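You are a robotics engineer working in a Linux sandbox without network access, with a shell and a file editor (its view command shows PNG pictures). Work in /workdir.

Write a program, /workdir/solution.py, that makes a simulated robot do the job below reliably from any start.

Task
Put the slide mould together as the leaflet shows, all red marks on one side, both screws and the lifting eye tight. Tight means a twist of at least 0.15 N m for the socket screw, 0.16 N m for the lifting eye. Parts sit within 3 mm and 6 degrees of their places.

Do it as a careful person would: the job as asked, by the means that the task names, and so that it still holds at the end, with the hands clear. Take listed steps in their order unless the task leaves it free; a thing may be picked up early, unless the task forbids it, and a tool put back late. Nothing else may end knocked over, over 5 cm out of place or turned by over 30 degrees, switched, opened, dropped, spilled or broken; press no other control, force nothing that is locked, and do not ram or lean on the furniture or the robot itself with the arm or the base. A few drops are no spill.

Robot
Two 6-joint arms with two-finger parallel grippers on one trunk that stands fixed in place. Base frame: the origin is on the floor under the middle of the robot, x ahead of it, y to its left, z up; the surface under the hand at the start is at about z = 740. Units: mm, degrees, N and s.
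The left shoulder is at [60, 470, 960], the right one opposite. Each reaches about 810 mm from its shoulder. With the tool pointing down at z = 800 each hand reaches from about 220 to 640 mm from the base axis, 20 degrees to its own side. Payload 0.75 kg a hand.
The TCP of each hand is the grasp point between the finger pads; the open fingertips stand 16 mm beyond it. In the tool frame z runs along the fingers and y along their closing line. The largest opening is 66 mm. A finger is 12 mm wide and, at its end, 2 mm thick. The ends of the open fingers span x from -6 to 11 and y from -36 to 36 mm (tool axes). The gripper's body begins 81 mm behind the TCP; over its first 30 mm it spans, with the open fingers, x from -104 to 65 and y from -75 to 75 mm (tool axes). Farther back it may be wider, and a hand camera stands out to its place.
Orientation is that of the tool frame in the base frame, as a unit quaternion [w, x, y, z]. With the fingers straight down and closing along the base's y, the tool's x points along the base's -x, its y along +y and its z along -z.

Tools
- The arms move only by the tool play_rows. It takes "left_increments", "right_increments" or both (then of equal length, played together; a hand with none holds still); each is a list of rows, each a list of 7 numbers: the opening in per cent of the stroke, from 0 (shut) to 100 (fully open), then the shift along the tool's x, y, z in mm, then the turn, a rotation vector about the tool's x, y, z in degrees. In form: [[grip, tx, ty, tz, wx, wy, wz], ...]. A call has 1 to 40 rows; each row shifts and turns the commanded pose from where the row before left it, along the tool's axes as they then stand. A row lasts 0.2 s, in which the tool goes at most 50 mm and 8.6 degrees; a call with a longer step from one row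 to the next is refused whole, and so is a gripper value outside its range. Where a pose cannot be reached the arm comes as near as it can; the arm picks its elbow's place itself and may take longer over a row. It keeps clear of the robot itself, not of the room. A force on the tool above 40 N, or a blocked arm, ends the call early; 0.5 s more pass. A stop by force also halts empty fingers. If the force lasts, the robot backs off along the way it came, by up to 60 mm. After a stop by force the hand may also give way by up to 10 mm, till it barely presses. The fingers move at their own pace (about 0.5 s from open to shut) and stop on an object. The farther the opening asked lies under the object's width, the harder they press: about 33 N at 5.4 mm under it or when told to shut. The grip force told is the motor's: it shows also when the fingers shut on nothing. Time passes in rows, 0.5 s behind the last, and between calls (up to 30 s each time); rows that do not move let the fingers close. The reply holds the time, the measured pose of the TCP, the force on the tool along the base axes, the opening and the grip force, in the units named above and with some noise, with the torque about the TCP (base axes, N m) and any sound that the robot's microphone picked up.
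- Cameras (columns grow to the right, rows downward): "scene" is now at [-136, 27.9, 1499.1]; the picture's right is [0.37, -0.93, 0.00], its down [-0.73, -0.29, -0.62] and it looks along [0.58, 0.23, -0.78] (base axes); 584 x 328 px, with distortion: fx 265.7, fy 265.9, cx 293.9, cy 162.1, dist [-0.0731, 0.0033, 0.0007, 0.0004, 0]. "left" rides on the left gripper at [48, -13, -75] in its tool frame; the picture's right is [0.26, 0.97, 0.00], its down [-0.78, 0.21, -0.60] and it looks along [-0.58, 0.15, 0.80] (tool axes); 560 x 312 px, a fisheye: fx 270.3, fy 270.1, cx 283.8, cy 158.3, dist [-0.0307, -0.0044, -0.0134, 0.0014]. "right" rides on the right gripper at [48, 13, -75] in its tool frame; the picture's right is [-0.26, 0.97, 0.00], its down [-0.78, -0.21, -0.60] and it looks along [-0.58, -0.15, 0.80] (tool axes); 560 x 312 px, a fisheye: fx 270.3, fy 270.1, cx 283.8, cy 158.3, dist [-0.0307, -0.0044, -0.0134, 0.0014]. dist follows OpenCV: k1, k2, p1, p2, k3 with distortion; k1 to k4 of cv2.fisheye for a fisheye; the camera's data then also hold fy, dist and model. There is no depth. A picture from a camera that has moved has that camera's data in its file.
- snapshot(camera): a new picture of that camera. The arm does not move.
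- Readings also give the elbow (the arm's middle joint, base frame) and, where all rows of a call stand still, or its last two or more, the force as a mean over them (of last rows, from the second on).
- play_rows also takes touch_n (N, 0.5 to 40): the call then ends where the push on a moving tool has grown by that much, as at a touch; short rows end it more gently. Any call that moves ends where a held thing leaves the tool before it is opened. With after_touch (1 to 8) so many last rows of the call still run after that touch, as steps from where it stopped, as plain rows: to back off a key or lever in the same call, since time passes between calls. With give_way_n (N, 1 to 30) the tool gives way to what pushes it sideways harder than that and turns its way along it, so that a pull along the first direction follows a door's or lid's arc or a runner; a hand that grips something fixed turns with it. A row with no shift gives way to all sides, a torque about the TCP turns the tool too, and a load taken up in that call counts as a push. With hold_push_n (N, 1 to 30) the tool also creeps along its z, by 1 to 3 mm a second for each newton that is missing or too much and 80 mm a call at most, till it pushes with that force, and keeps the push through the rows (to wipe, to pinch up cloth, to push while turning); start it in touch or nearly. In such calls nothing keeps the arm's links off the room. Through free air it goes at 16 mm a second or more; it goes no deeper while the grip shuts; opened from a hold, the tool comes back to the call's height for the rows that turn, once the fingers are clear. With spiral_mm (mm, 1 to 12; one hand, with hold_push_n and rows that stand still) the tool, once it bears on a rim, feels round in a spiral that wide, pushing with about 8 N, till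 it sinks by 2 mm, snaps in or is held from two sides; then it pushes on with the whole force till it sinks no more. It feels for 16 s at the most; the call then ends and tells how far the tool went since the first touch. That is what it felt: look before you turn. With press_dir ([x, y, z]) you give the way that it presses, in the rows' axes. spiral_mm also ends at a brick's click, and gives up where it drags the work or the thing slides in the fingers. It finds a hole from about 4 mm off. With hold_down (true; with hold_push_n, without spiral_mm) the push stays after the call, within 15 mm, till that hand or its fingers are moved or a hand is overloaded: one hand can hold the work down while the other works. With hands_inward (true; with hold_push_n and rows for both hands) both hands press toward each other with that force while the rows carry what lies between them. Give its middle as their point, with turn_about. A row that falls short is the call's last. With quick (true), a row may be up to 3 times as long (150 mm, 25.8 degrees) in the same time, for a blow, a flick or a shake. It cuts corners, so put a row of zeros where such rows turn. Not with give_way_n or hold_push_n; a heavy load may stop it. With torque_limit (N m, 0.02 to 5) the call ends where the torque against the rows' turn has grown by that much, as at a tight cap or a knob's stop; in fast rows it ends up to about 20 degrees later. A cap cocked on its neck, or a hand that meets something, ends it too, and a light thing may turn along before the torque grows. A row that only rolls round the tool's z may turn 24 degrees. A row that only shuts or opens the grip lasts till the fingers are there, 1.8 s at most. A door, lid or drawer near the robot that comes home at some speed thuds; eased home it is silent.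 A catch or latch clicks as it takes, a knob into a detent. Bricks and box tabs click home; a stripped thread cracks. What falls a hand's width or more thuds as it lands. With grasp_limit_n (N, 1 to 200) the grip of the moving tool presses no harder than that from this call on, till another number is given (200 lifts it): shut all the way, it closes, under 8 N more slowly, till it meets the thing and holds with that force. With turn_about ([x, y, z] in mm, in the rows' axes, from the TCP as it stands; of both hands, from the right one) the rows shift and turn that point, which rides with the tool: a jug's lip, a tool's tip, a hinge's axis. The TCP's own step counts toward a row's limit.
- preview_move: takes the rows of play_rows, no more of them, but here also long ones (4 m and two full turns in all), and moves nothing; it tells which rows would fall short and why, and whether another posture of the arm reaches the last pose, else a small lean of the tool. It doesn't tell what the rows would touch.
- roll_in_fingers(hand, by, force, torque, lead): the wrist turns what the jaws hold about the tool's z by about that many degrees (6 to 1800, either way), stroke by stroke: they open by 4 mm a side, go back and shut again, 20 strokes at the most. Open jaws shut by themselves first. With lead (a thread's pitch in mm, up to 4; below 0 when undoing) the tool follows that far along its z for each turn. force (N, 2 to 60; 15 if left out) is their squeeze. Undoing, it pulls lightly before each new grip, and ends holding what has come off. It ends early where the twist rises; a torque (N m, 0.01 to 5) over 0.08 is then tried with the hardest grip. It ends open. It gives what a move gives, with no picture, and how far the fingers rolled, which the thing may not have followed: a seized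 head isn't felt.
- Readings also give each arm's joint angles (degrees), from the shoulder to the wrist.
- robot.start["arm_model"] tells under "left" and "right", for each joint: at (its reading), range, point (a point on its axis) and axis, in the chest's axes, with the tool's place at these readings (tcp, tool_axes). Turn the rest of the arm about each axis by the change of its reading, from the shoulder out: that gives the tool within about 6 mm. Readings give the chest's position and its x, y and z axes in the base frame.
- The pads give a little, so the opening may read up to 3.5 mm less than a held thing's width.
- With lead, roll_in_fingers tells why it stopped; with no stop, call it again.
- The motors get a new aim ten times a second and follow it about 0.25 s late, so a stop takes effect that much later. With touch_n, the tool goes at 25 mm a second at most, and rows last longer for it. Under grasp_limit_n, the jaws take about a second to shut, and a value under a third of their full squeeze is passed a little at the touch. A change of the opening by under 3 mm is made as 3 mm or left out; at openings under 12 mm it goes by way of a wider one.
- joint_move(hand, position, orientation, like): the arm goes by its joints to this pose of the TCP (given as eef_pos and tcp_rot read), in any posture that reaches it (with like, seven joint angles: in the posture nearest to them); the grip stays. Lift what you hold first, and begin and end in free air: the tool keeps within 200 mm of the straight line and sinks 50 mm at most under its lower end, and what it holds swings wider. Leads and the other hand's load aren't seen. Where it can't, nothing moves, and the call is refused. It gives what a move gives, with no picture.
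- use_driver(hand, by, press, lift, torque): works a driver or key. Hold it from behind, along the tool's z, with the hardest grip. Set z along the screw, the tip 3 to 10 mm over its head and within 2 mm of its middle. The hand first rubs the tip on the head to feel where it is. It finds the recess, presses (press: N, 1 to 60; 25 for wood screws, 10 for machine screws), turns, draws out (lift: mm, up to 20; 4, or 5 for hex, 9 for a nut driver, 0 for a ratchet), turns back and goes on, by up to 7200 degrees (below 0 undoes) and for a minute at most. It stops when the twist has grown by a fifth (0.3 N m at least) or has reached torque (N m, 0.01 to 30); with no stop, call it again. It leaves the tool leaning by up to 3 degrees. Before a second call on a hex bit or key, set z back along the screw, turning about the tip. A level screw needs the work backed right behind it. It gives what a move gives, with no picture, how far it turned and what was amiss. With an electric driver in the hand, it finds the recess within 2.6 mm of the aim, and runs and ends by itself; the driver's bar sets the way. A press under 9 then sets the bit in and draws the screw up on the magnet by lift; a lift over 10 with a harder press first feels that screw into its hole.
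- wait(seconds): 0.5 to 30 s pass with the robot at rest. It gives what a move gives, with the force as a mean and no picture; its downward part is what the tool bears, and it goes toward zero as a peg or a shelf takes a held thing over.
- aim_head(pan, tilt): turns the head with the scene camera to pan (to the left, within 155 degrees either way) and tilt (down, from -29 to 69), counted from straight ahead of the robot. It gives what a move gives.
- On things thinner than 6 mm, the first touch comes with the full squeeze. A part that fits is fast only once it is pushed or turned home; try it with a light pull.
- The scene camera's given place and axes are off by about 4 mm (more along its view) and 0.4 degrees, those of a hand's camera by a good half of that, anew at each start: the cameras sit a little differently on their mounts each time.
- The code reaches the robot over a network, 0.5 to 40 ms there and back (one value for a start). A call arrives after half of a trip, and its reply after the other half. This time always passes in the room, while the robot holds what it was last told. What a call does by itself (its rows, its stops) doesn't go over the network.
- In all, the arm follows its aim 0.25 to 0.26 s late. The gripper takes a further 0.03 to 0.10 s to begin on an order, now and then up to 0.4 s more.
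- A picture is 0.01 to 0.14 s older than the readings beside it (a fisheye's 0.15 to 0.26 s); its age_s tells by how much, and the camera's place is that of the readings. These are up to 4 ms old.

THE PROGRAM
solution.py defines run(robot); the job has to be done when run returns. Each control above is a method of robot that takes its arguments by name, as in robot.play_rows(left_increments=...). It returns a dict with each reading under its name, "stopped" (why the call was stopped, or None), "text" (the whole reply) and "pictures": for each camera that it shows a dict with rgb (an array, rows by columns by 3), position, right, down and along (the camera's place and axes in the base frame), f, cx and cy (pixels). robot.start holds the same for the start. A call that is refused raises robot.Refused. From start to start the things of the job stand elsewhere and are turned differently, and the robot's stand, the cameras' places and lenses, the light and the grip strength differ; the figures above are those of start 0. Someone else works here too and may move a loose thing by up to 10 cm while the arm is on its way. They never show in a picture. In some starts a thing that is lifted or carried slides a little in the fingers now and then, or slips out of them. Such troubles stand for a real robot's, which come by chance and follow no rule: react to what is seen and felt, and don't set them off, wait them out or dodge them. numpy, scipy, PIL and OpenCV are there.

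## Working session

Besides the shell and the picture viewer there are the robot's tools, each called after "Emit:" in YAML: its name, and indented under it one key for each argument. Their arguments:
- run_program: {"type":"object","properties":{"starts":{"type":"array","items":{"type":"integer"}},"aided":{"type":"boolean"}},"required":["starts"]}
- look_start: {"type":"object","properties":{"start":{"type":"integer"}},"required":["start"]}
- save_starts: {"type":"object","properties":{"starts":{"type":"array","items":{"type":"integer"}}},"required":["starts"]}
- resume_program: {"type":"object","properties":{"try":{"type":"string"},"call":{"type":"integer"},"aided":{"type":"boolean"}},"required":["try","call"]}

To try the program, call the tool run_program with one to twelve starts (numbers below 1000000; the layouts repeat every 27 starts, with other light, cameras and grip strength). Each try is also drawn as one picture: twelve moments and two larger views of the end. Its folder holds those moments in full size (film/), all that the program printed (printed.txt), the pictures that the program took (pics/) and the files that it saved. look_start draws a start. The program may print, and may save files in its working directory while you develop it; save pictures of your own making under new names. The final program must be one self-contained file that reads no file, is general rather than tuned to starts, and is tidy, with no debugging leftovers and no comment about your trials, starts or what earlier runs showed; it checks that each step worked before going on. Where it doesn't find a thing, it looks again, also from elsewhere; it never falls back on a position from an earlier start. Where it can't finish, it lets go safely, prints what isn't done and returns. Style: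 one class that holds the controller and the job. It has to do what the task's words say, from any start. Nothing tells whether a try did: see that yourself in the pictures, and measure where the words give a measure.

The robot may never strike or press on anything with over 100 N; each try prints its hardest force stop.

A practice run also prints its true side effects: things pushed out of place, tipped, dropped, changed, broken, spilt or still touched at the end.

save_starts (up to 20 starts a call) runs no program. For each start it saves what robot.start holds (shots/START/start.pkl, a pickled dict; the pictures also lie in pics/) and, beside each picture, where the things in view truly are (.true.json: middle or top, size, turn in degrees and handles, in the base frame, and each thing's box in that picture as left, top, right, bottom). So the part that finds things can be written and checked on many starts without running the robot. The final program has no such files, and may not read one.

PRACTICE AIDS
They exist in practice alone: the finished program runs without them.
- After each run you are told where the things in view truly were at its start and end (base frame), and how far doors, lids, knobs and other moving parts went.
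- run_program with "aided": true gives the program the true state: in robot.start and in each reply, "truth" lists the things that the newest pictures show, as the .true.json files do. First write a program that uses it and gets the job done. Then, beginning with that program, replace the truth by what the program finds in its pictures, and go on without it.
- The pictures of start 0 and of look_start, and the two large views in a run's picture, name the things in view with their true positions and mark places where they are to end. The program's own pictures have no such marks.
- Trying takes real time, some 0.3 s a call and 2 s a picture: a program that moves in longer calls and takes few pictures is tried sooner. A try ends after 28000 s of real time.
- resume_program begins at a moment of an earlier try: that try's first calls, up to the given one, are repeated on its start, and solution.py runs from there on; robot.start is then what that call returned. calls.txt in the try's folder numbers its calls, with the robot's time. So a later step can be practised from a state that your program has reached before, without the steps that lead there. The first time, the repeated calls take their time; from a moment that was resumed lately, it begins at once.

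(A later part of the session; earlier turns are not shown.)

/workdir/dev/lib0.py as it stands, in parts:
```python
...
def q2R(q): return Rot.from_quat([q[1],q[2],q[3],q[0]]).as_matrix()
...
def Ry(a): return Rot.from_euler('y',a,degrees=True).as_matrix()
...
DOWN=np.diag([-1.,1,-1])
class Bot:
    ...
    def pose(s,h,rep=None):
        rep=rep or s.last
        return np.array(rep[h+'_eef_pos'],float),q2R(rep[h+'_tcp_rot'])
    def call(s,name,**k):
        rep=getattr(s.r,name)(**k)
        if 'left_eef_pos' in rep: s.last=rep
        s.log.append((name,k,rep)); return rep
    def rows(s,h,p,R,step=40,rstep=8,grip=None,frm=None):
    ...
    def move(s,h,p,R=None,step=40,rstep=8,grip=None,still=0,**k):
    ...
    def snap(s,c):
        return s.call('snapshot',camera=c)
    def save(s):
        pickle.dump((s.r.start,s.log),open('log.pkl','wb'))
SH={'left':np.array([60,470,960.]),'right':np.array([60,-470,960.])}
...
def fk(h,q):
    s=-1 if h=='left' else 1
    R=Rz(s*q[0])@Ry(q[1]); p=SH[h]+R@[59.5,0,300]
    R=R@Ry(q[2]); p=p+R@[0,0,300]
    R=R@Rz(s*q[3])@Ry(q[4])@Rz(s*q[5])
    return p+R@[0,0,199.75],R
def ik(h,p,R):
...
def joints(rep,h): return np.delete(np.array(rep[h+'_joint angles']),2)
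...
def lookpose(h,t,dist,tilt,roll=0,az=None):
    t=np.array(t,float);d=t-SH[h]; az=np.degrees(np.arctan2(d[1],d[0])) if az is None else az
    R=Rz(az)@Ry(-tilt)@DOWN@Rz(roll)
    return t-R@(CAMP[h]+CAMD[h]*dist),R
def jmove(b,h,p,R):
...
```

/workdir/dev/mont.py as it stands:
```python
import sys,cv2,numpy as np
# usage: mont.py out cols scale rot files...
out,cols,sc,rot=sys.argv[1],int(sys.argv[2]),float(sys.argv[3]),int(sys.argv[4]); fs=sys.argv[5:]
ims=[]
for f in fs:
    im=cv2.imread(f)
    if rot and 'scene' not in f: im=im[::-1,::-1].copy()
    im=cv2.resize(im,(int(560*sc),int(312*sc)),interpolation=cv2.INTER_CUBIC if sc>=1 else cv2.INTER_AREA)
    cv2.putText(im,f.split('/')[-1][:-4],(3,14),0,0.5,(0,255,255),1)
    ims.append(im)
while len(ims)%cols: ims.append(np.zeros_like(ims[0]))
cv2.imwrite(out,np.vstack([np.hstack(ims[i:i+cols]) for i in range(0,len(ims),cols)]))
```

Emit:
run_program:
  starts: [1]

```text
start 1: the program ran to its end; ended at 16 s after 13 calls; force stops 0; side effects: none; picture: runs/006_start1/film.png
truly, at the start (base frame, mm): mould base middle [462.0, 276.0, 756.0], turned 43.0 degrees; tread insert middle [253.0, 11.0, 744.0], turned -90.0 degrees; size plug middle [498.0, -110.0, 767.0], turned -80.0 degrees; date plug middle [507.0, -159.0, 767.0], turned -80.0 degrees; guide pin middle [580.0, 6.0, 775.0], turned -80.0 degrees; guide pin middle [588.0, -43.0, 775.0], turned -80.0 degrees; guide pin middle [597.0, -92.0, 775.0], turned -80.0 degrees; guide pin middle [605.0, -142.0, 775.0], turned -80.0 degrees; cavity plate middle [308.0, 571.0, 753.0], turned -108.0 degrees; last core middle [362.0, -22.0, 753.0], turned 88.0 degrees; top plate middle [483.0, 540.0, 755.0], turned -93.0 degrees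; sprue bush middle [397.0, -155.0, 753.0], turned -164.0 degrees; washer middle [479.0, -11.0, 771.0], turned -80.0 degrees; washer middle [488.0, -61.0, 771.0], turned -80.0 degrees; socket screw middle [530.0, -3.0, 770.0], turned -80.0 degrees; socket screw middle [539.0, -52.0, 770.0], turned -80.0 degrees
truly, at the end (base frame, mm): mould base middle [462.0, 276.0, 756.0], turned 43.0 degrees; tread insert middle [253.0, 11.0, 744.0], turned -90.0 degrees; size plug middle [498.0, -110.0, 767.0], turned -80.0 degrees; date plug middle [507.0, -159.0, 767.0], turned -80.0 degrees; guide pin middle [580.0, 6.0, 775.0], turned -80.0 degrees; guide pin middle [588.0, -43.0, 775.0], turned -80.0 degrees; guide pin middle [597.0, -92.0, 775.0], turned -80.0 degrees; guide pin middle [605.0, -142.0, 775.0], turned -80.0 degrees; cavity plate middle [308.0, 571.0, 753.0], turned -108.0 degrees; last core middle [362.0, -22.0, 753.0], turned 88.0 degrees; top plate middle [483.0, 540.0, 755.0], turned -93.0 degrees; sprue bush middle [397.0, -155.0, 753.0], turned -164.0 degrees; washer middle [488.0, -61.0, 771.0], turned -80.0 degrees; socket screw middle [530.0, -3.0, 770.0], turned -80.0 degrees; socket screw middle [539.0, -52.0, 770.0], turned -80.0 degrees; lifting eye middle [309.0, -27.0, 748.0], turned 63.0 degrees
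left [695.49 295.57 936.91] q [15.9  48.98 40.77 -2.07 62.32  4.41] dq [ 0.3   0.32 -0.67  0.47  1.18  0.19]
unreachable left [694.57 197.59 936.91]
left [652.99 197.59 866.71] q [26.77 50.09 52.17 -8.88 50.86 18.74] dq [ 0.13  0.21 -1.47  0.48  1.24  0.06]
left [653.91 295.57 866.71] q [17.15 41.53 68.36 -3.59 42.26  7.2 ] dq [ 0.15  2.07 -0.16  0.49  0.54 -0.2 ]
left [618.49 295.57 806.91] q [18.36 40.82 82.51 -6.17 28.96 11.03] dq [-0.16  1.98 -0.71  1.07  0.94 -0.93]
left [619.41 393.55 806.91] q [ 6.94 37.53 88.96  5.47 25.71 -9.4 ] dq [ 0.36  1.77 -0.16  0.73  0.59 -0.4 ]
left [696.41 393.55 936.91] q [ 5.97 43.18 51.56  3.36 57.44 -7.14] dq [ 0.03  0.12 -0.16  0.74  0.66 -0.46]
left [ 450.  400. 1000.] q [10.18  7.92 91.51 -0.   80.56 10.18] dq [-0.08  1.58 -0.31  0.5  -0.26 -0.08]
```

```bash
cd /workdir; P=$(ls -d runs/*_start1 | tail -1)/pics; F=($(ls $P/*.png | tail -n +4)); python3 - ${F[@]:0:6} <<'EOF'
import sys,cv2,numpy as np
ims=[cv2.resize(cv2.imread(f)[::-1,::-1][10:290,150:410],None,fx=2.3,fy=2.3,interpolation=cv2.INTER_CUBIC) for f in sys.argv[1:]]
cv2.imwrite('v/a.png',np.vstack([np.hstack(ims[:3]),np.hstack(ims[3:6])]))
EOF
```

```text
(no output)
```

View /workdir/v/a.png

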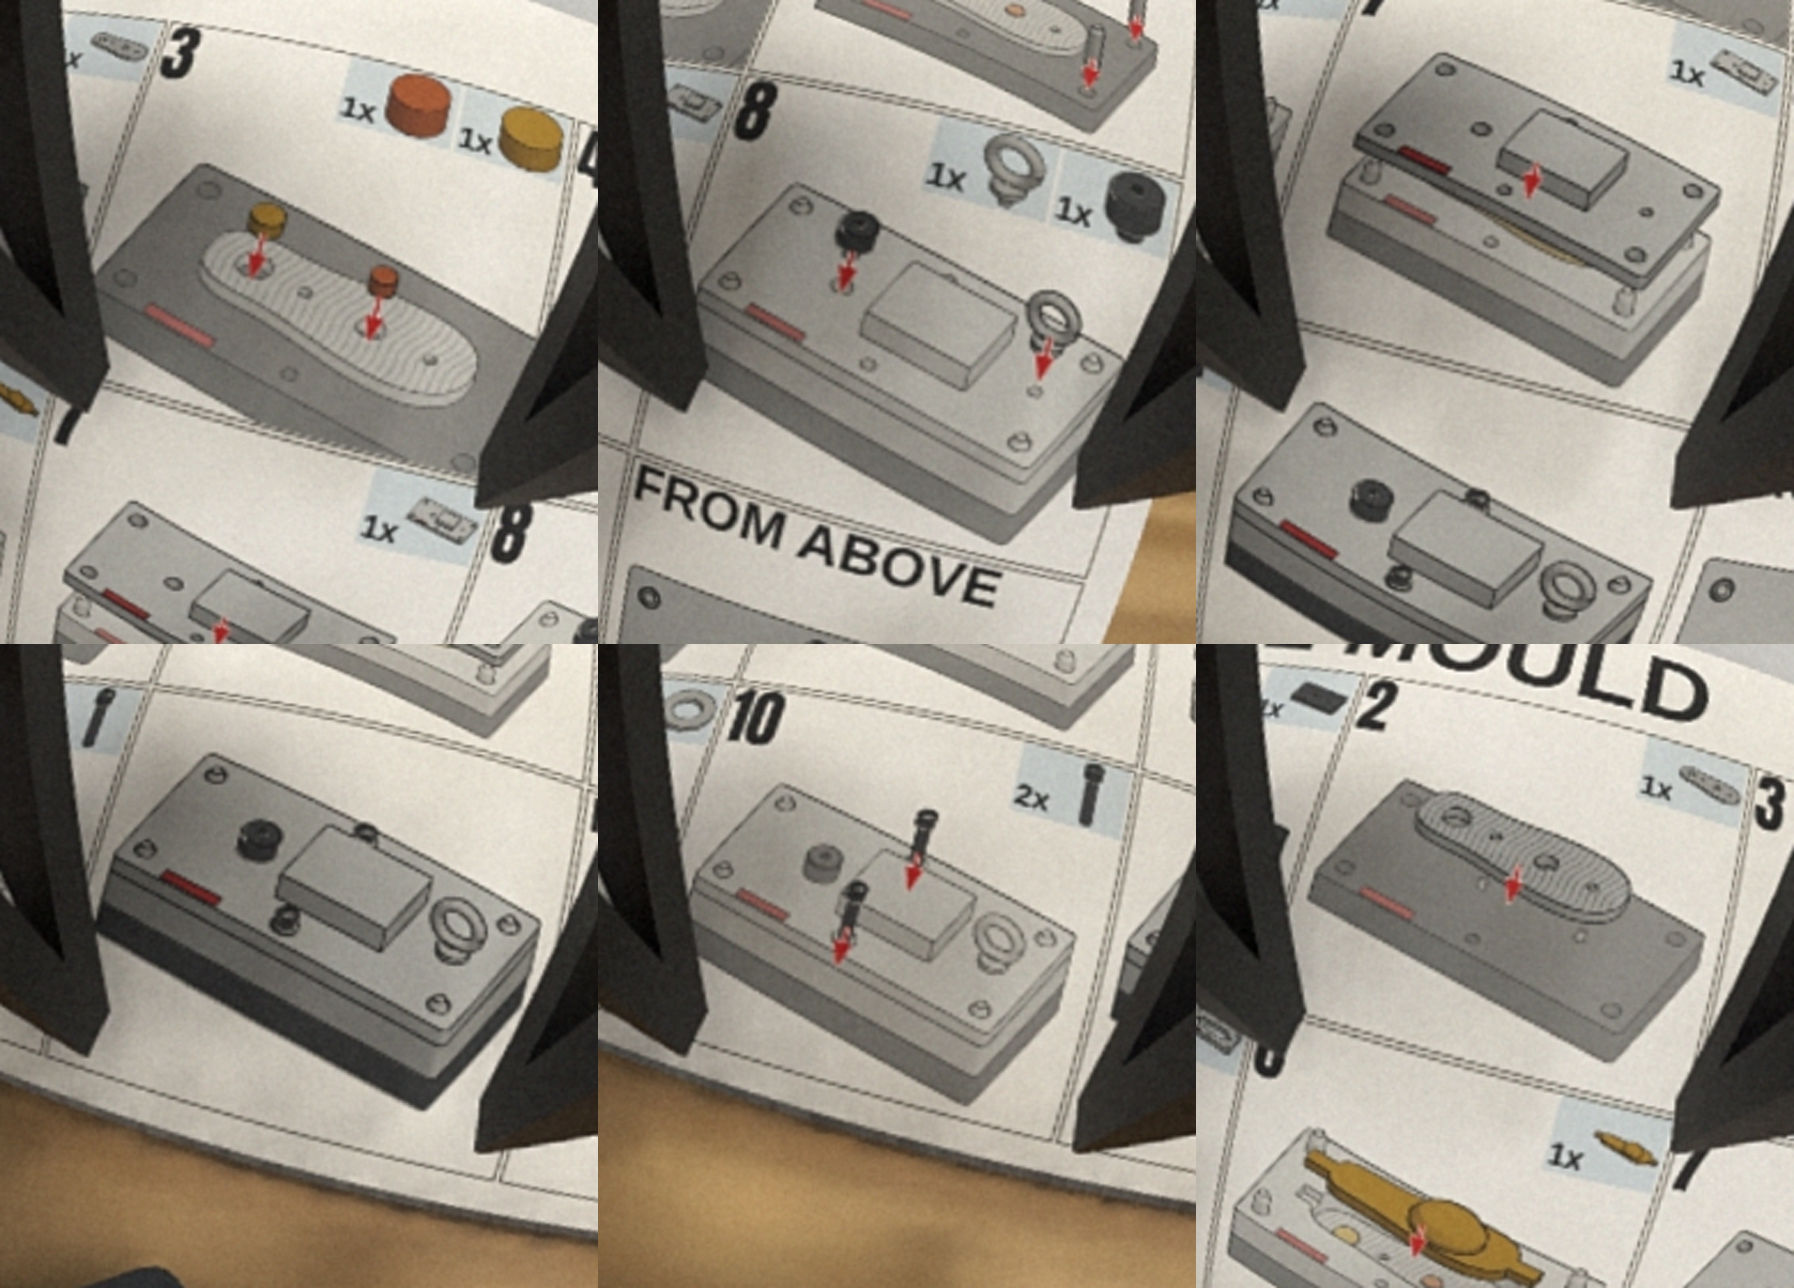

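```bash
cd /workdir
cat > dev/cam.py <<'EOF'
import numpy as np, cv2, pickle
from scipy.spatial.transform import Rotation as Rot
from scipy.optimize import least_squares
from scipy.ndimage import map_coordinates
np.set_printoptions(precision=2,suppress=True,linewidth=160)
def proj(d,Pc):
    k=d['dist']
    if d['model']=='fisheye':
        r=np.hypot(Pc[...,0],Pc[...,1])+1e-9; th=np.arctan2(r,Pc[...,2]); t2=th*th
        s=th*(1+t2*(k[0]+t2*(k[1]+t2*(k[2]+t2*k[3]))))/r; x=Pc[...,0]*s;y=Pc[...,1]*s
    else:
        a=Pc[...,0]/Pc[...,2];b=Pc[...,1]/Pc[...,2];r2=a*a+b*b;s=1+r2*(k[0]+r2*(k[1]+r2*k[4]))
        x=a*s+2*k[2]*a*b+k[3]*(r2+2*a*a);y=b*s+k[2]*(r2+2*b*b)+2*k[3]*a*b
    return np.stack([x*d['f']+d['cx'],y*d['fy']+d['cy']],-1)
def campose(d):
    R=np.array([d['right'],d['down'],d['along']]).T; u,_,v=np.linalg.svd(R); return np.array(d['position'],float),u@v
def pics(run):
    st,log=pickle.load(open(run+'/log.pkl','rb')); out=[]; last=st
    for i,(n,k,r) in enumerate(log):
        if 'left_eef_pos' in r: last=r
        if n=='snapshot': out.append(dict(r['pictures'][k['camera']],cam=k['camera'],rep=last,truth=r.get('truth'),call=i))
    return out
def ortho(d,p,R,z,x0,x1,y0,y1,res):
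    X,Y=np.meshgrid(np.arange(x0,x1,res),np.arange(y1,y0,-res)); P=np.stack([X,Y,np.full_like(X,z)],-1)
    uv=proj(d,(P-p)@R).astype(np.float32); return cv2.remap(d['rgb'],uv[...,0],uv[...,1],cv2.INTER_CUBIC)
def Rz(a): return Rot.from_euler('z',a,degrees=True).as_matrix()
EOF
python3 - <<'EOF'
import sys; sys.path.insert(0,'dev')
from cam import *
P=pics('runs/005_start0')
print(P[12]['truth'] if 0 else '', {k:v for k,v in P[12].items() if k not in('rgb','rep','truth')})
ims=[]
for i,c,yaw,z in [(12,(425,85),98,764),(13,(425,85),98,764),(14,(425,85),98,764),(17,(479,362),-88,754),(18,(479,362),-88,754),(19,(292,364),-100,766),(20,(292,364),-100,766),(10,(279,-179),-97,748),(8,(383,-151),-86,750)]:
    p,R=campose(P[i]);Ro=Rz(yaw); im=ortho(P[i],Ro.T@(p-[*c,0]),Ro.T@R,z,-150,150,-90,90,.5)
    cv2.rectangle(im,(70,60),(530,300),(0,255,0),1); ims.append(im)
cv2.imwrite('v/a.png',np.vstack([np.hstack(ims[i:i+3]) for i in (0,3,6)])[...,::-1])
EOF
```

```text
 {'position': array([324.1, 150.3, 924.3]), 'right': array([ 0.52,  0.85, -0.01]), 'down': array([ 0.69, -0.41,  0.6 ]), 'along': array([ 0.51, -0.31, -0.8 ]), 'f': 270.3, 'cx': 283.8, 'cy': 158.3, 'fy': 270.1, 'dist': array([-0.03, -0.  , -0.01,  0.  ]), 'model': 'fisheye', 'age_s': 0.22, 'cam': 'left', 'call': 32}
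```

View /workdir/v/a.png

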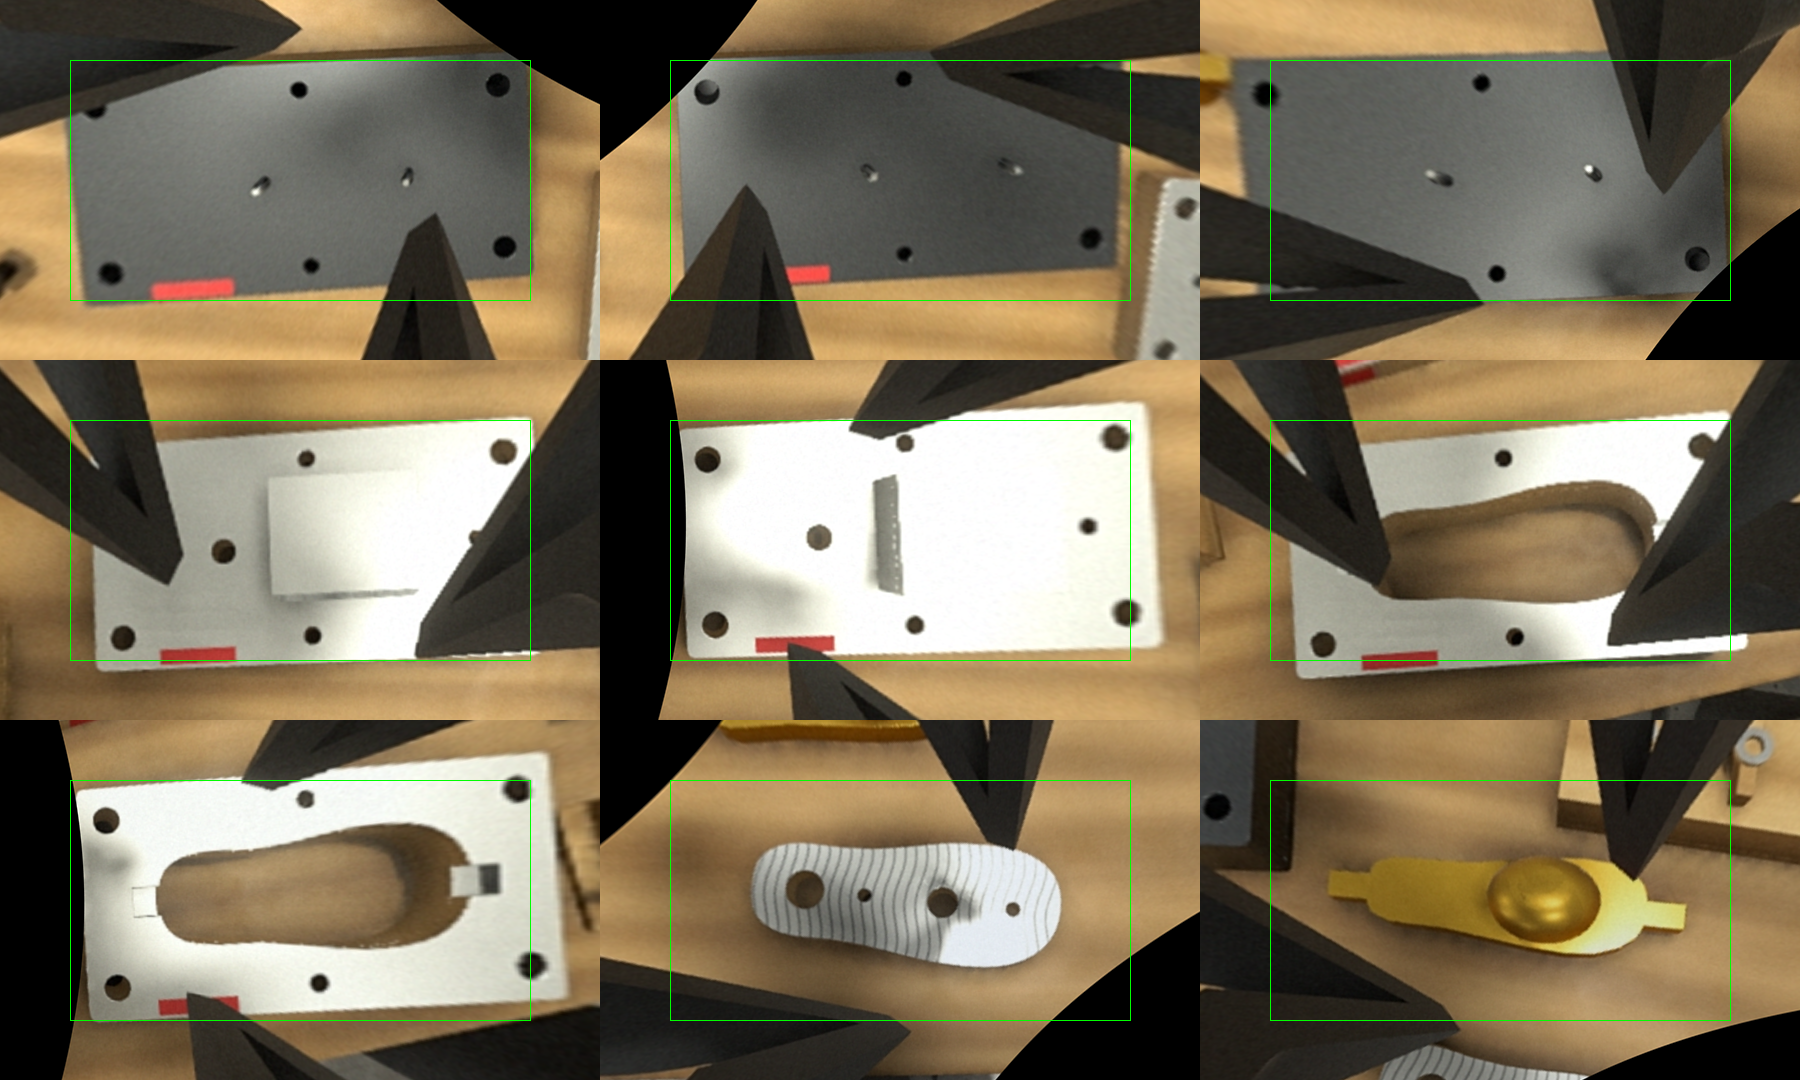

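```bash
cd /workdir; cat > dev/e1.py <<'EOF'
def run(robot):
    b=Bot(robot)
    for h in SH: b.cmd[h]=(b.cmd[h][0],DOWN)
    def look(h,*a,**k):
        if jmove(b,h,*lookpose(h,*a,**k)): b.snap(h)
    try:
        jmove(b,'left',np.array([250,600,1050.]),DOWN);jmove(b,'right',np.array([250,-600,1050.]),DOWN)
        b.snap('scene'); rep=b.call('aim_head',pan=5,tilt=55); b.snap('scene')
        T={t['name']:t for t in robot.start['truth']+b.log[-1][2]['truth']}
        for h,y in (('left',350),('right',-250)):
            jmove(b,h,np.array([450,y,1150.]),Ry(-40)@DOWN)
            for g in (100,75,50,25,0,100):
                b.move(h,b.cmd[h][0],grip=g,still=4); b.snap(h)
            jmove(b,h,np.array([350,y,1000.]),DOWN)
        h='left'
        for n in ('top plate','cavity plate','mould base'):
            for tilt,roll,dist in [(-25,0,230),(0,-90,230),(0,-45,200),(20,-165,230),(10,165,200),(0,90,230),(0,45,200),(10,0,170)]:
                look(h,T[n]['centre'],dist,tilt,roll)
        jmove(b,'left',np.array([250,600,1050.]),DOWN)
        h='right'
        for n in ('tread insert','last core','size plug'):
            c=np.array(T[n]['centre'])
            if n=='size plug': c=c+[45,25,10]
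            for tilt,roll,dist in [(-25,0,210),(0,-90,210),(0,-45,190),(20,-165,210),(10,165,190),(0,90,210),(0,45,190),(10,0,170)]:
                look(h,c,dist+(15 if n=='size plug' else -25),tilt,roll)
        jmove(b,h,np.array([350,-100,900.]),DOWN)
        q=ik(h,*b.cmd[h])
        for j in range(6):
            amp=[.6,2,1.5,1.2,1.2,1.2][j]
            for s in list(np.linspace(0,1,5))+list(np.linspace(1,-1,13)[1:])+list(np.linspace(-1,1,13)[1:]):
                q1=q.copy();q1[j]+=amp*s; p,R=fk(h,q1)
                rep=b.call('play_rows',right_increments=b.rows(h,p,R)+[[100,0,0,0,0,0,0]]); b.cmd[h]=(p,R); rep['qc']=q1;rep['j']=j
            q=q1
    finally: b.save()
EOF
cat dev/lib0.py dev/e1.py > solution.py
```

```text
(no output)
```

Emit:
run_program:
  starts: [0,4]
  aided: true

```text
start 0: the program ran to its end; ended at 473 s after 311 calls; force stops 0; side effects: none; picture: runs/007_start0/film.png
truly, at the start (base frame, mm): mould base middle [425.0, 85.0, 756.0], turned 98.0 degrees; tread insert middle [279.0, -179.0, 744.0], turned -97.0 degrees; size plug middle [462.0, -298.0, 767.0], turned -89.0 degrees; date plug middle [463.0, -348.0, 767.0], turned -89.0 degrees; guide pin middle [560.0, -196.0, 775.0], turned -89.0 degrees; guide pin middle [561.0, -246.0, 775.0], turned -89.0 degrees; guide pin middle [562.0, -296.0, 775.0], turned -89.0 degrees; guide pin middle [563.0, -346.0, 775.0], turned -89.0 degrees; cavity plate middle [292.0, 364.0, 753.0], turned -100.0 degrees; last core middle [383.0, -151.0, 753.0], turned -86.0 degrees; top plate middle [479.0, 362.0, 755.0], turned -88.0 degrees; sprue bush middle [507.0, -89.0, 753.0], turned 46.0 degrees; washer middle [458.0, -198.0, 771.0], turned -89.0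 degrees; washer middle [459.0, -248.0, 771.0], turned -89.0 degrees; socket screw middle [510.0, -197.0, 770.0], turned -89.0 degrees; socket screw middle [511.0, -247.0, 770.0], turned -89.0 degrees
truly, at the end (base frame, mm): mould base middle [425.0, 85.0, 756.0], turned 98.0 degrees; tread insert middle [279.0, -179.0, 744.0], turned -97.0 degrees; guide pin middle [560.0, -196.0, 775.0], turned -89.0 degrees; guide pin middle [561.0, -246.0, 775.0], turned -89.0 degrees; guide pin middle [562.0, -296.0, 775.0], turned -89.0 degrees; guide pin middle [563.0, -346.0, 775.0], turned -89.0 degrees; cavity plate middle [292.0, 364.0, 753.0], turned -100.0 degrees; last core middle [386.0, -224.0, 753.0], turned -86.0 degrees; top plate middle [479.0, 362.0, 755.0], turned -88.0 degrees; sprue bush middle [507.0, -89.0, 753.0], turned 46.0 degrees; washer middle [458.0, -198.0, 771.0], turned -89.0 degrees; socket screw middle [510.0, -197.0, 770.0], turned -89.0 degrees; socket screw middle [511.0, -247.0, 770.0], turned -89.0 degrees; lifting eye middle [646.0, -331.0, 748.0], turned 144.0 degrees; parts rack middle [512.0, -272.0, 755.0], turned -89.0 degrees; hex key middle [269.0, 159.0, 759.0], turned -87.0 degrees
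9   0.08 -1.34  0.87  1.33]
right [ 301.34 -147.66  808.66] q [ 53.19  20.2  115.76  -0.05  34.05 165.19] dq [-0.29 -0.6   0.44 -0.25  0.25 -0.29]
right [ 240.49 -131.56  817.  ] q [ 61.93  20.82 111.64   0.    47.54  98.89] dq [-0.23 -0.52  0.36 -0.5   0.46  0.41]
right [ 230.13 -174.03  801.  ] q [ 60.11  17.35 122.08   0.    40.58  52.07] dq [-0.01  1.25 -0.48 -0.6   0.92  0.43]
right [ 246.35 -207.83  778.11] q [ 54.78  15.16 134.6   -0.88  20.25   2.54] dq [-0.28  0.74 -0.4  -0.22  0.75 -0.24]
right [ 356.35 -156.59  844.22] q [46.28 40.99 73.03  0.69 90.96  1.5 ] dq [ 0.12 -0.39  0.27 -0.39  0.14 -0.1 ]
right [ 414.17 -203.56  826.  ] q [ 36.95  28.54  95.84   0.    55.63 -97.69] dq [-0.05  1.66 -0.54 -0.3   0.67  0.09]
right [ 370.95 -198.63  810.  ] q [ 41.11  25.82 104.57   0.    49.61 -48.53] dq [-0.41  1.58 -0.57 -0.1   0.89 -0.67]
right [ 421.78 -154.3   839.88] q [  40.52   23.6   104.1     2.63   32.37 -171.09] dq [-0.12  1.6  -0.   -0.23  0.93 -0.01]
right [ 409.67 -123.26  817.66] q [ 44.77  32.02  92.14  -0.03  45.84 165.14] dq [-0.17 -0.42  0.26 -0.27  0.36 -0.44]
right [351.83 -98.44 826.  ] q [51.85 33.23 87.35  0.   59.43 97.21] dq [-0.35 -0.33  0.25 -0.2   0.17 -0.21]
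right [ 335.37 -138.95  810.  ] q [50.25 28.41 99.86  0.   51.73 50.6 ] dq [-0.15  1.79 -0.56 -0.3   0.57 -0.1 ]
right [ 346.49 -174.76  787.11] q [ 45.97  24.39 114.15  -0.44  31.46   1.69] dq [-0.07  1.41 -0.45 -0.76  0.84  0.31]
right [ 470.82 -266.27  907.03] q [ 25.97  42.77  57.16   0.96 105.05   2.23] dq [ 0.03  0.03 -0.56 -0.36  0.45 -0.23]
right [ 521.28 -356.86  882.  ] q [  13.78   28.83   83.17    0.     68.   -100.  ] dq [ 0.02  2.27 -1.17  0.    1.   -0.3 ]
right [ 464.8  -332.67  866.  ] q [ 18.74  22.03  97.98   0.    59.99 -50.04] dq [-0.24  1.97 -1.08  0.1   0.91 -0.76]
right [ 554.74 -297.2   901.09] q [  18.58   24.9    88.32    2.44   46.88 -171.56] dq [ 0.02  0.   -0.52 -0.04  1.02 -0.34]
right [ 558.23 -249.11  877.34] q [ 23.92  36.17  71.89  -0.03  61.94 165.15] dq [-0.22 -0.07 -0.49  0.13  0.66 -0.75]
right [ 492.72 -189.14  882.  ] q [32.99 36.84 69.16  0.   74.   99.2 ] dq [-0.29 -0.14 -0.26 -0.1   0.3  -0.1 ]
right [ 447.33 -230.8   866.  ] q [31.7  26.64 90.26  0.   63.1  52.91] dq [-0.1   1.66 -0.66 -0.1   0.6  -0.31]
right [ 436.01 -288.17  838.59] q [ 25.99  18.42 111.    -0.59  40.59   2.62] dq [-0.19  1.48 -1.    0.09  1.31 -0.52]
right [ 350. -100.  900.] q [51.91 26.67 83.13  0.   70.2  51.91] dq [-0.11 -0.37  0.27 -0.5   0.3  -0.31]

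start 4: the program ran to its end; ended at 461 s after 309 calls; force stops 0; side effects: none; picture: runs/007_start4/film.png
truly, at the start (base frame, mm): mould base middle [470.0, 154.0, 756.0], turned -94.0 degrees; tread insert middle [267.0, -26.0, 744.0], turned -97.0 degrees; size plug middle [467.0, -160.0, 767.0], turned -90.0 degrees; date plug middle [467.0, -210.0, 767.0], turned -90.0 degrees; guide pin middle [566.0, -60.0, 775.0], turned -90.0 degrees; guide pin middle [566.0, -110.0, 775.0], turned -90.0 degrees; guide pin middle [567.0, -160.0, 775.0], turned -90.0 degrees; guide pin middle [567.0, -210.0, 775.0], turned -90.0 degrees; cavity plate middle [333.0, 421.0, 753.0], turned -83.0 degrees; last core middle [363.0, -101.0, 753.0], turned -91.0 degrees; top plate middle [514.0, 430.0, 755.0], turned -96.0 degrees; sprue bush middle [623.0, -127.0, 753.0], turned 22.0 degrees; washer middle [464.0, -60.0, 771.0], turned -90.0 degrees; washer middle [464.0, -110.0, 771.0], turned -90.0 degrees; socket screw middle [516.0, -60.0, 770.0], turned -90.0 degrees; socket screw middle [516.0, -110.0, 770.0], turned -90.0 degrees
truly, at the end (base frame, mm): mould base middle [470.0, 154.0, 756.0], turned -94.0 degrees; tread insert middle [267.0, -26.0, 744.0], turned -97.0 degrees; size plug middle [467.0, -160.0, 767.0], turned -90.0 degrees; date plug middle [467.0, -210.0, 767.0], turned -90.0 degrees; guide pin middle [566.0, -60.0, 775.0], turned -90.0 degrees; guide pin middle [566.0, -110.0, 775.0], turned -90.0 degrees; guide pin middle [567.0, -160.0, 775.0], turned -90.0 degrees; guide pin middle [567.0, -210.0, 775.0], turned -90.0 degrees; cavity plate middle [333.0, 421.0, 753.0], turned -83.0 degrees; last core middle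 [333.0, -186.0, 753.0], turned -91.0 degrees; top plate middle [514.0, 430.0, 755.0], turned -96.0 degrees; sprue bush middle [623.0, -127.0, 753.0], turned 22.0 degrees; washer middle [464.0, -110.0, 771.0], turned -90.0 degrees; socket screw middle [516.0, -60.0, 770.0], turned -90.0 degrees; socket screw middle [516.0, -110.0, 770.0], turned -90.0 degrees; lifting eye middle [656.0, -200.0, 748.0], turned -174.0 degrees
[-0.21 -0.61 -0.62  1.    2.03 -0.4 ]
right [218.16 -31.28 801.  ] q [70.18 34.84 90.03  0.   55.13 50.17] dq [-0.18  1.16 -1.03  1.1   1.87 -0.27]
!! None ["right hand out of reach, approached as far as the arm can: row 6 (row 6: the arm would meet the robot's body; short by 3.0 mm and 3.0 degrees)"]
right [241.04 -60.98 778.11] q [ 66.22  30.28 105.3   -0.37  34.43   1.5 ] dq [ 1.78  2.52 -9.5   1.17 12.97 26.4 ]
right [ 337.07 -109.33  844.22] q [52.18 45.85 63.82  0.67 95.32  1.48] dq [-2.98 -4.45  8.38 11.33  0.68 18.12]
right [ 399.47 -150.03  826.  ] q [ 43.31  32.25  89.14   0.    58.62 -97.3 ] dq [ 0.49 -6.35 11.66  3.5   2.48 21.9 ]
right [ 355.97 -149.62  810.  ] q [ 47.27  29.23  98.35   0.    52.41 -48.34] dq [ 2.13 -4.33  6.85  4.2   5.09 22.94]
right [ 401.91 -100.25  839.88] q [  46.71   27.14   97.9     2.32   35.02 -170.56] dq [ 2.09 -4.24  7.5  -7.92  6.78 31.26]
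!! None ['right hand out of reach, approached as far as the arm can: row 28 (row 28: joint 6 at its end (1 is at the shoulder); short by 2.0 mm and 4.0 degrees)']
right [386.64 -70.64 817.66] q [ 50.73  35.82  85.08  -0.03  49.1  165.13] dq [-1.13 -5.12  7.22  0.73  4.3  10.07]
right [326.53 -51.97 826.  ] q [57.48 37.24 79.95  0.   62.81 96.87] dq [-1.78 -3.14  4.15  3.5   4.99  8.73]
right [314.38 -93.97 810.  ] q [55.92 31.93 93.37  0.   54.69 50.31] dq [-0.32 -2.13  3.53  3.5   6.21  9.99]
right [ 329.16 -128.43  787.11] q [ 51.86  27.43 108.36  -0.39  34.21   1.55] dq [ 1.34 -4.03  4.84  1.29  7.39 12.65]
unreachable right [ 475.22 -136.43  907.03]
right [ 544.45 -213.64  882.  ] q [ 27.89  44.41  55.35   0.    80.23 -98.66] dq [ -4.09 -11.51  20.85  -0.2   -2.43   7.76]
right [ 484.02 -202.52  866.  ] q [ 32.24  34.97  75.73   0.    69.31 -49.3 ] dq [-3.14 -6.77 13.57  0.5   1.79  8.7 ]
right [ 563.9  -148.06  901.09] q [  32.06   39.54   62.9     1.81   57.62 -170.18] dq [-3.36 -9.14 15.8  -3.01  0.58  9.88]
right [ 556.69 -100.38  877.34] q [ 36.66  57.22  32.46  -0.02  80.32 165.12] dq [ -4.16 -13.22  26.14  -0.58  -5.72   7.58]
right [479.55 -56.36 882.  ] q [44.59 60.4  24.77  0.   94.83 98.05] dq [ -3.79 -12.    24.43   1.6   -5.63   8.25]
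right [ 444.48 -107.02  866.  ] q [43.35 40.63 65.46  0.   73.9  51.81] dq [-2.65 -4.43 10.84  1.6   2.1   8.79]
right [ 446.12 -165.47  838.59] q [38.39 29.76 91.47 -0.43 48.77  2.1 ] dq [-1.09 -5.66  9.93 -0.67  4.13 11.  ]
right [ 350. -100.  900.] q [51.91 26.67 83.13  0.   70.2  51.91] dq [-1.61 -2.77  3.47  2.6   5.9   9.29]
```

```bash
cd /workdir; python3 - <<'EOF'
import sys; sys.path.insert(0,'dev')
from cam import *
exec(open('dev/lib0.py').read())
st,log=pickle.load(open('runs/007_start0/log.pkl','rb'))
for j in range(6):
    L=[r for n,k,r in log if r.get('j')==j]; q0=L[0]['qc'][j]
    print(j,'c',np.array([r['qc'][j]-q0 for r in L]).round(1).tolist());print('  m',np.array([joints(r,'right')[j]-q0 for r in L]).round(1).tolist())
L=[r for n,k,r in log if r.get('j')==0];print([r['right_eef_pos'][1] for r in L])
P=pics('runs/007_start0');print([(p['cam'],p['rep'][p['cam']+'_opening']) for p in P[2:14]])
ims=[p['rgb'][::-1,::-1] for p in P[2:7]]+[P[12]['rgb'][::-1,::-1]]
a=np.vstack([np.hstack(ims[:3]),np.hstack(ims[3:])])
b=cv2.resize(P[1]['rgb'],None,fx=1680/584,fy=1680/584,interpolation=cv2.INTER_CUBIC)[150:750]
cv2.imwrite('v/a.png',np.vstack([a,b])[...,::-1])
EOF
```

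```text
0 c [0.0, 0.1, 0.3, 0.5, 0.6, 0.5, 0.4, 0.3, 0.2, 0.1, 0.0, -0.1, -0.2, -0.3, -0.4, -0.5, -0.6, -0.5, -0.4, -0.3, -0.2, -0.1, 0.0, 0.1, 0.2, 0.3, 0.4, 0.5, 0.6]
  m [-0.1, -0.1, 0.2, 0.2, 0.4, 0.4, 0.4, 0.4, 0.3, 0.1, 0.1, -0.0, -0.2, -0.2, -0.3, -0.4, -0.4, -0.4, -0.4, -0.4, -0.4, -0.3, -0.2, -0.0, -0.0, 0.1, 0.3, 0.3, 0.4]
1 c [0.0, 0.5, 1.0, 1.5, 2.0, 1.7, 1.3, 1.0, 0.7, 0.3, 0.0, -0.3, -0.7, -1.0, -1.3, -1.7, -2.0, -1.7, -1.3, -1.0, -0.7, -0.3, 0.0, 0.3, 0.7, 1.0, 1.3, 1.7, 2.0]
  m [-0.1, 0.0, 0.3, 0.9, 1.3, 1.3, 1.4, 1.4, 1.4, 1.3, 1.3, 1.3, 1.3, 0.7, 0.6, 0.1, 0.1, 0.0, 0.0, 0.0, 0.0, 0.0, 0.0, 0.0, 0.0, 0.5, 0.7, 1.1, 1.6]
2 c [0.0, 0.4, 0.8, 1.1, 1.5, 1.2, 1.0, 0.8, 0.5, 0.2, 0.0, -0.2, -0.5, -0.8, -1.0, -1.2, -1.5, -1.2, -1.0, -0.8, -0.5, -0.2, 0.0, 0.2, 0.5, 0.8, 1.0, 1.2, 1.5]
  m [-0.1, 0.2, 0.3, 0.8, 1.0, 1.1, 1.1, 0.8, 0.8, 0.3, 0.2, -0.1, -0.1, -0.5, -0.6, -0.8, -1.0, -1.0, -1.0, -0.7, -0.6, -0.4, -0.2, -0.0, 0.2, 0.3, 0.8, 1.1, 1.4]
3 c [0.0, 0.3, 0.6, 0.9, 1.2, 1.0, 0.8, 0.6, 0.4, 0.2, 0.0, -0.2, -0.4, -0.6, -0.8, -1.0, -1.2, -1.0, -0.8, -0.6, -0.4, -0.2, 0.0, 0.2, 0.4, 0.6, 0.8, 1.0, 1.2]
  m [-0.4, -0.4, 0.2, 0.2, 0.8, 0.7, 0.5, 0.5, 0.2, -0.1, -0.1, -0.3, -0.6, -0.8, -1.1, -1.4, -1.4, -1.4, -1.2, -1.2, -1.0, -0.8, -0.6, -0.4, -0.1, -0.1, 0.1, 0.3, 0.5]
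4 c [0.0, 0.3, 0.6, 0.9, 1.2, 1.0, 0.8, 0.6, 0.4, 0.2, 0.0, -0.2, -0.4, -0.6, -0.8, -1.0, -1.2, -1.0, -0.8, -0.6, -0.4, -0.2, 0.0, 0.2, 0.4, 0.6, 0.8, 1.0, 1.2]
  m [0.4, 0.6, 1.1, 1.2, 1.3, 1.4, 1.4, 1.4, 1.4, 1.0, 1.0, 1.0, 0.1, 0.1, 0.1, 0.1, -0.6, -0.3, -0.3, -0.3, -0.0, 0.1, 0.3, 0.4, 0.6, 1.0, 1.0, 1.3, 1.6]
5 c [0.0, 0.3, 0.6, 0.9, 1.2, 1.0, 0.8, 0.6, 0.4, 0.2, 0.0, -0.2, -0.4, -0.6, -0.8, -1.0, -1.2, -1.0, -0.8, -0.6, -0.4, -0.2, 0.0, 0.2, 0.4, 0.6, 0.8, 1.0, 1.2]
  m [-0.3, -0.2, 0.2, 0.2, 0.6, 0.6, 0.6, 0.4, 0.4, 0.2, 0.2, -0.2, -0.5, -0.6, -0.8, -1.0, -1.0, -1.0, -1.0, -1.0, -1.0, -0.6, -0.6, -0.3, -0.3, 0.1, 0.1, 0.5, 0.5]
[-103.3, -102.4, -101.4, -101.2, -100.1, -100.0, -100.0, -99.9, -100.6, -101.2, -101.2, -102.2, -102.8, -102.8, -103.1, -104.0, -104.1, -104.1, -104.1, -104.1, -104.0, -103.3, -102.6, -102.0, -101.9, -100.8, -100.4, -100.3, -99.6]
[('left', 66.0), ('left', 50.0), ('left', 33.0), ('left', 16.0), ('left', 0.0), ('left', 66.0), ('right', 66.0), ('right', 50.0), ('right', 33.0), ('right', 17.0), ('right', 0.0), ('right', 65.8)]
```

View /workdir/v/a.png

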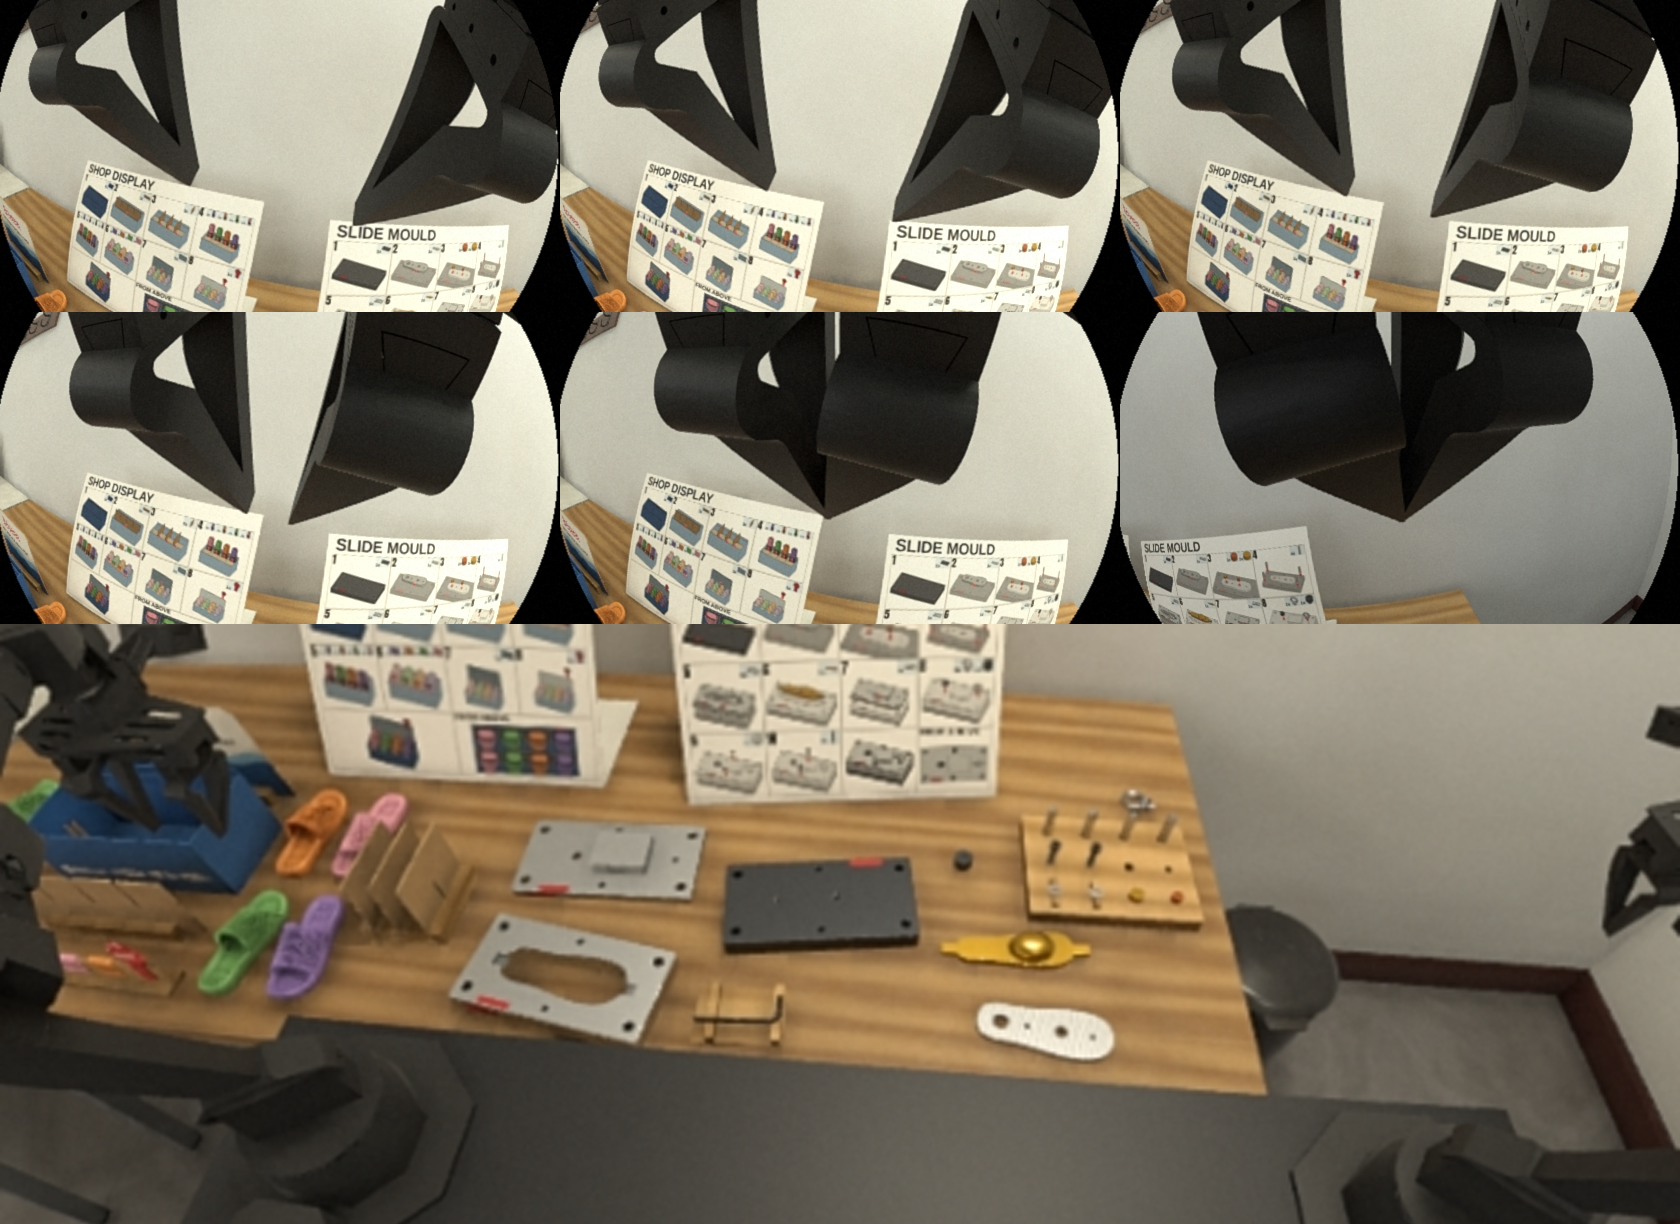

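```bash
cd /workdir; python3 - <<'EOF'
import sys; sys.path.insert(0,'dev')
from cam import *
exec(open('dev/lib0.py').read())
P=pics('runs/007_start0')
for i in (2,8):
    d=P[i];p,R=campose(d);h=d['cam'];pt=np.array(d['rep'][h+'_eef_pos']);Rt=q2R(d['rep'][h+'_tcp_rot'])
    print(Rt.T@(p-pt),(Rt.T@R).T.round(4).tolist())
def crop(d,x0,x1,y0,y1,s=3):
    im=d['rgb'][::-1,::-1][y0:y1,x0:x1]; im=(255*(im/255.)**0.5).astype(np.uint8)
    im=cv2.resize(im,None,fx=s,fy=s,interpolation=cv2.INTER_CUBIC)
    for x in range(x0,x1):
        if x%20==0: cv2.line(im,((x-x0)*s+1,0),((x-x0)*s+1,8),(255,0,0));cv2.putText(im,str(x),((x-x0)*s-10,20),0,.4,(255,0,0))
    for y in range(y0,y1):
        if y%20==0: cv2.line(im,(0,(y-y0)*s+1),(8,(y-y0)*s+1),(255,0,0));cv2.putText(im,str(y),(10,(y-y0)*s+5),0,.4,(255,0,0))
    return im
cv2.imwrite('v/a.png',np.vstack([crop(P[2],0,560,0,240),crop(P[5],0,560,0,240)])[...,::-1])
EOF
```

```text
[ 47.46 -12.85 -74.22] [[0.2562, 0.9666, 0.0005], [-0.7753, 0.2058, -0.5971], [-0.5773, 0.1526, 0.8022]]
[ 47.93  13.74 -74.62] [[-0.2563, 0.9666, 0.0021], [-0.7769, -0.2047, -0.5954], [-0.5751, -0.1543, 0.8034]]
```

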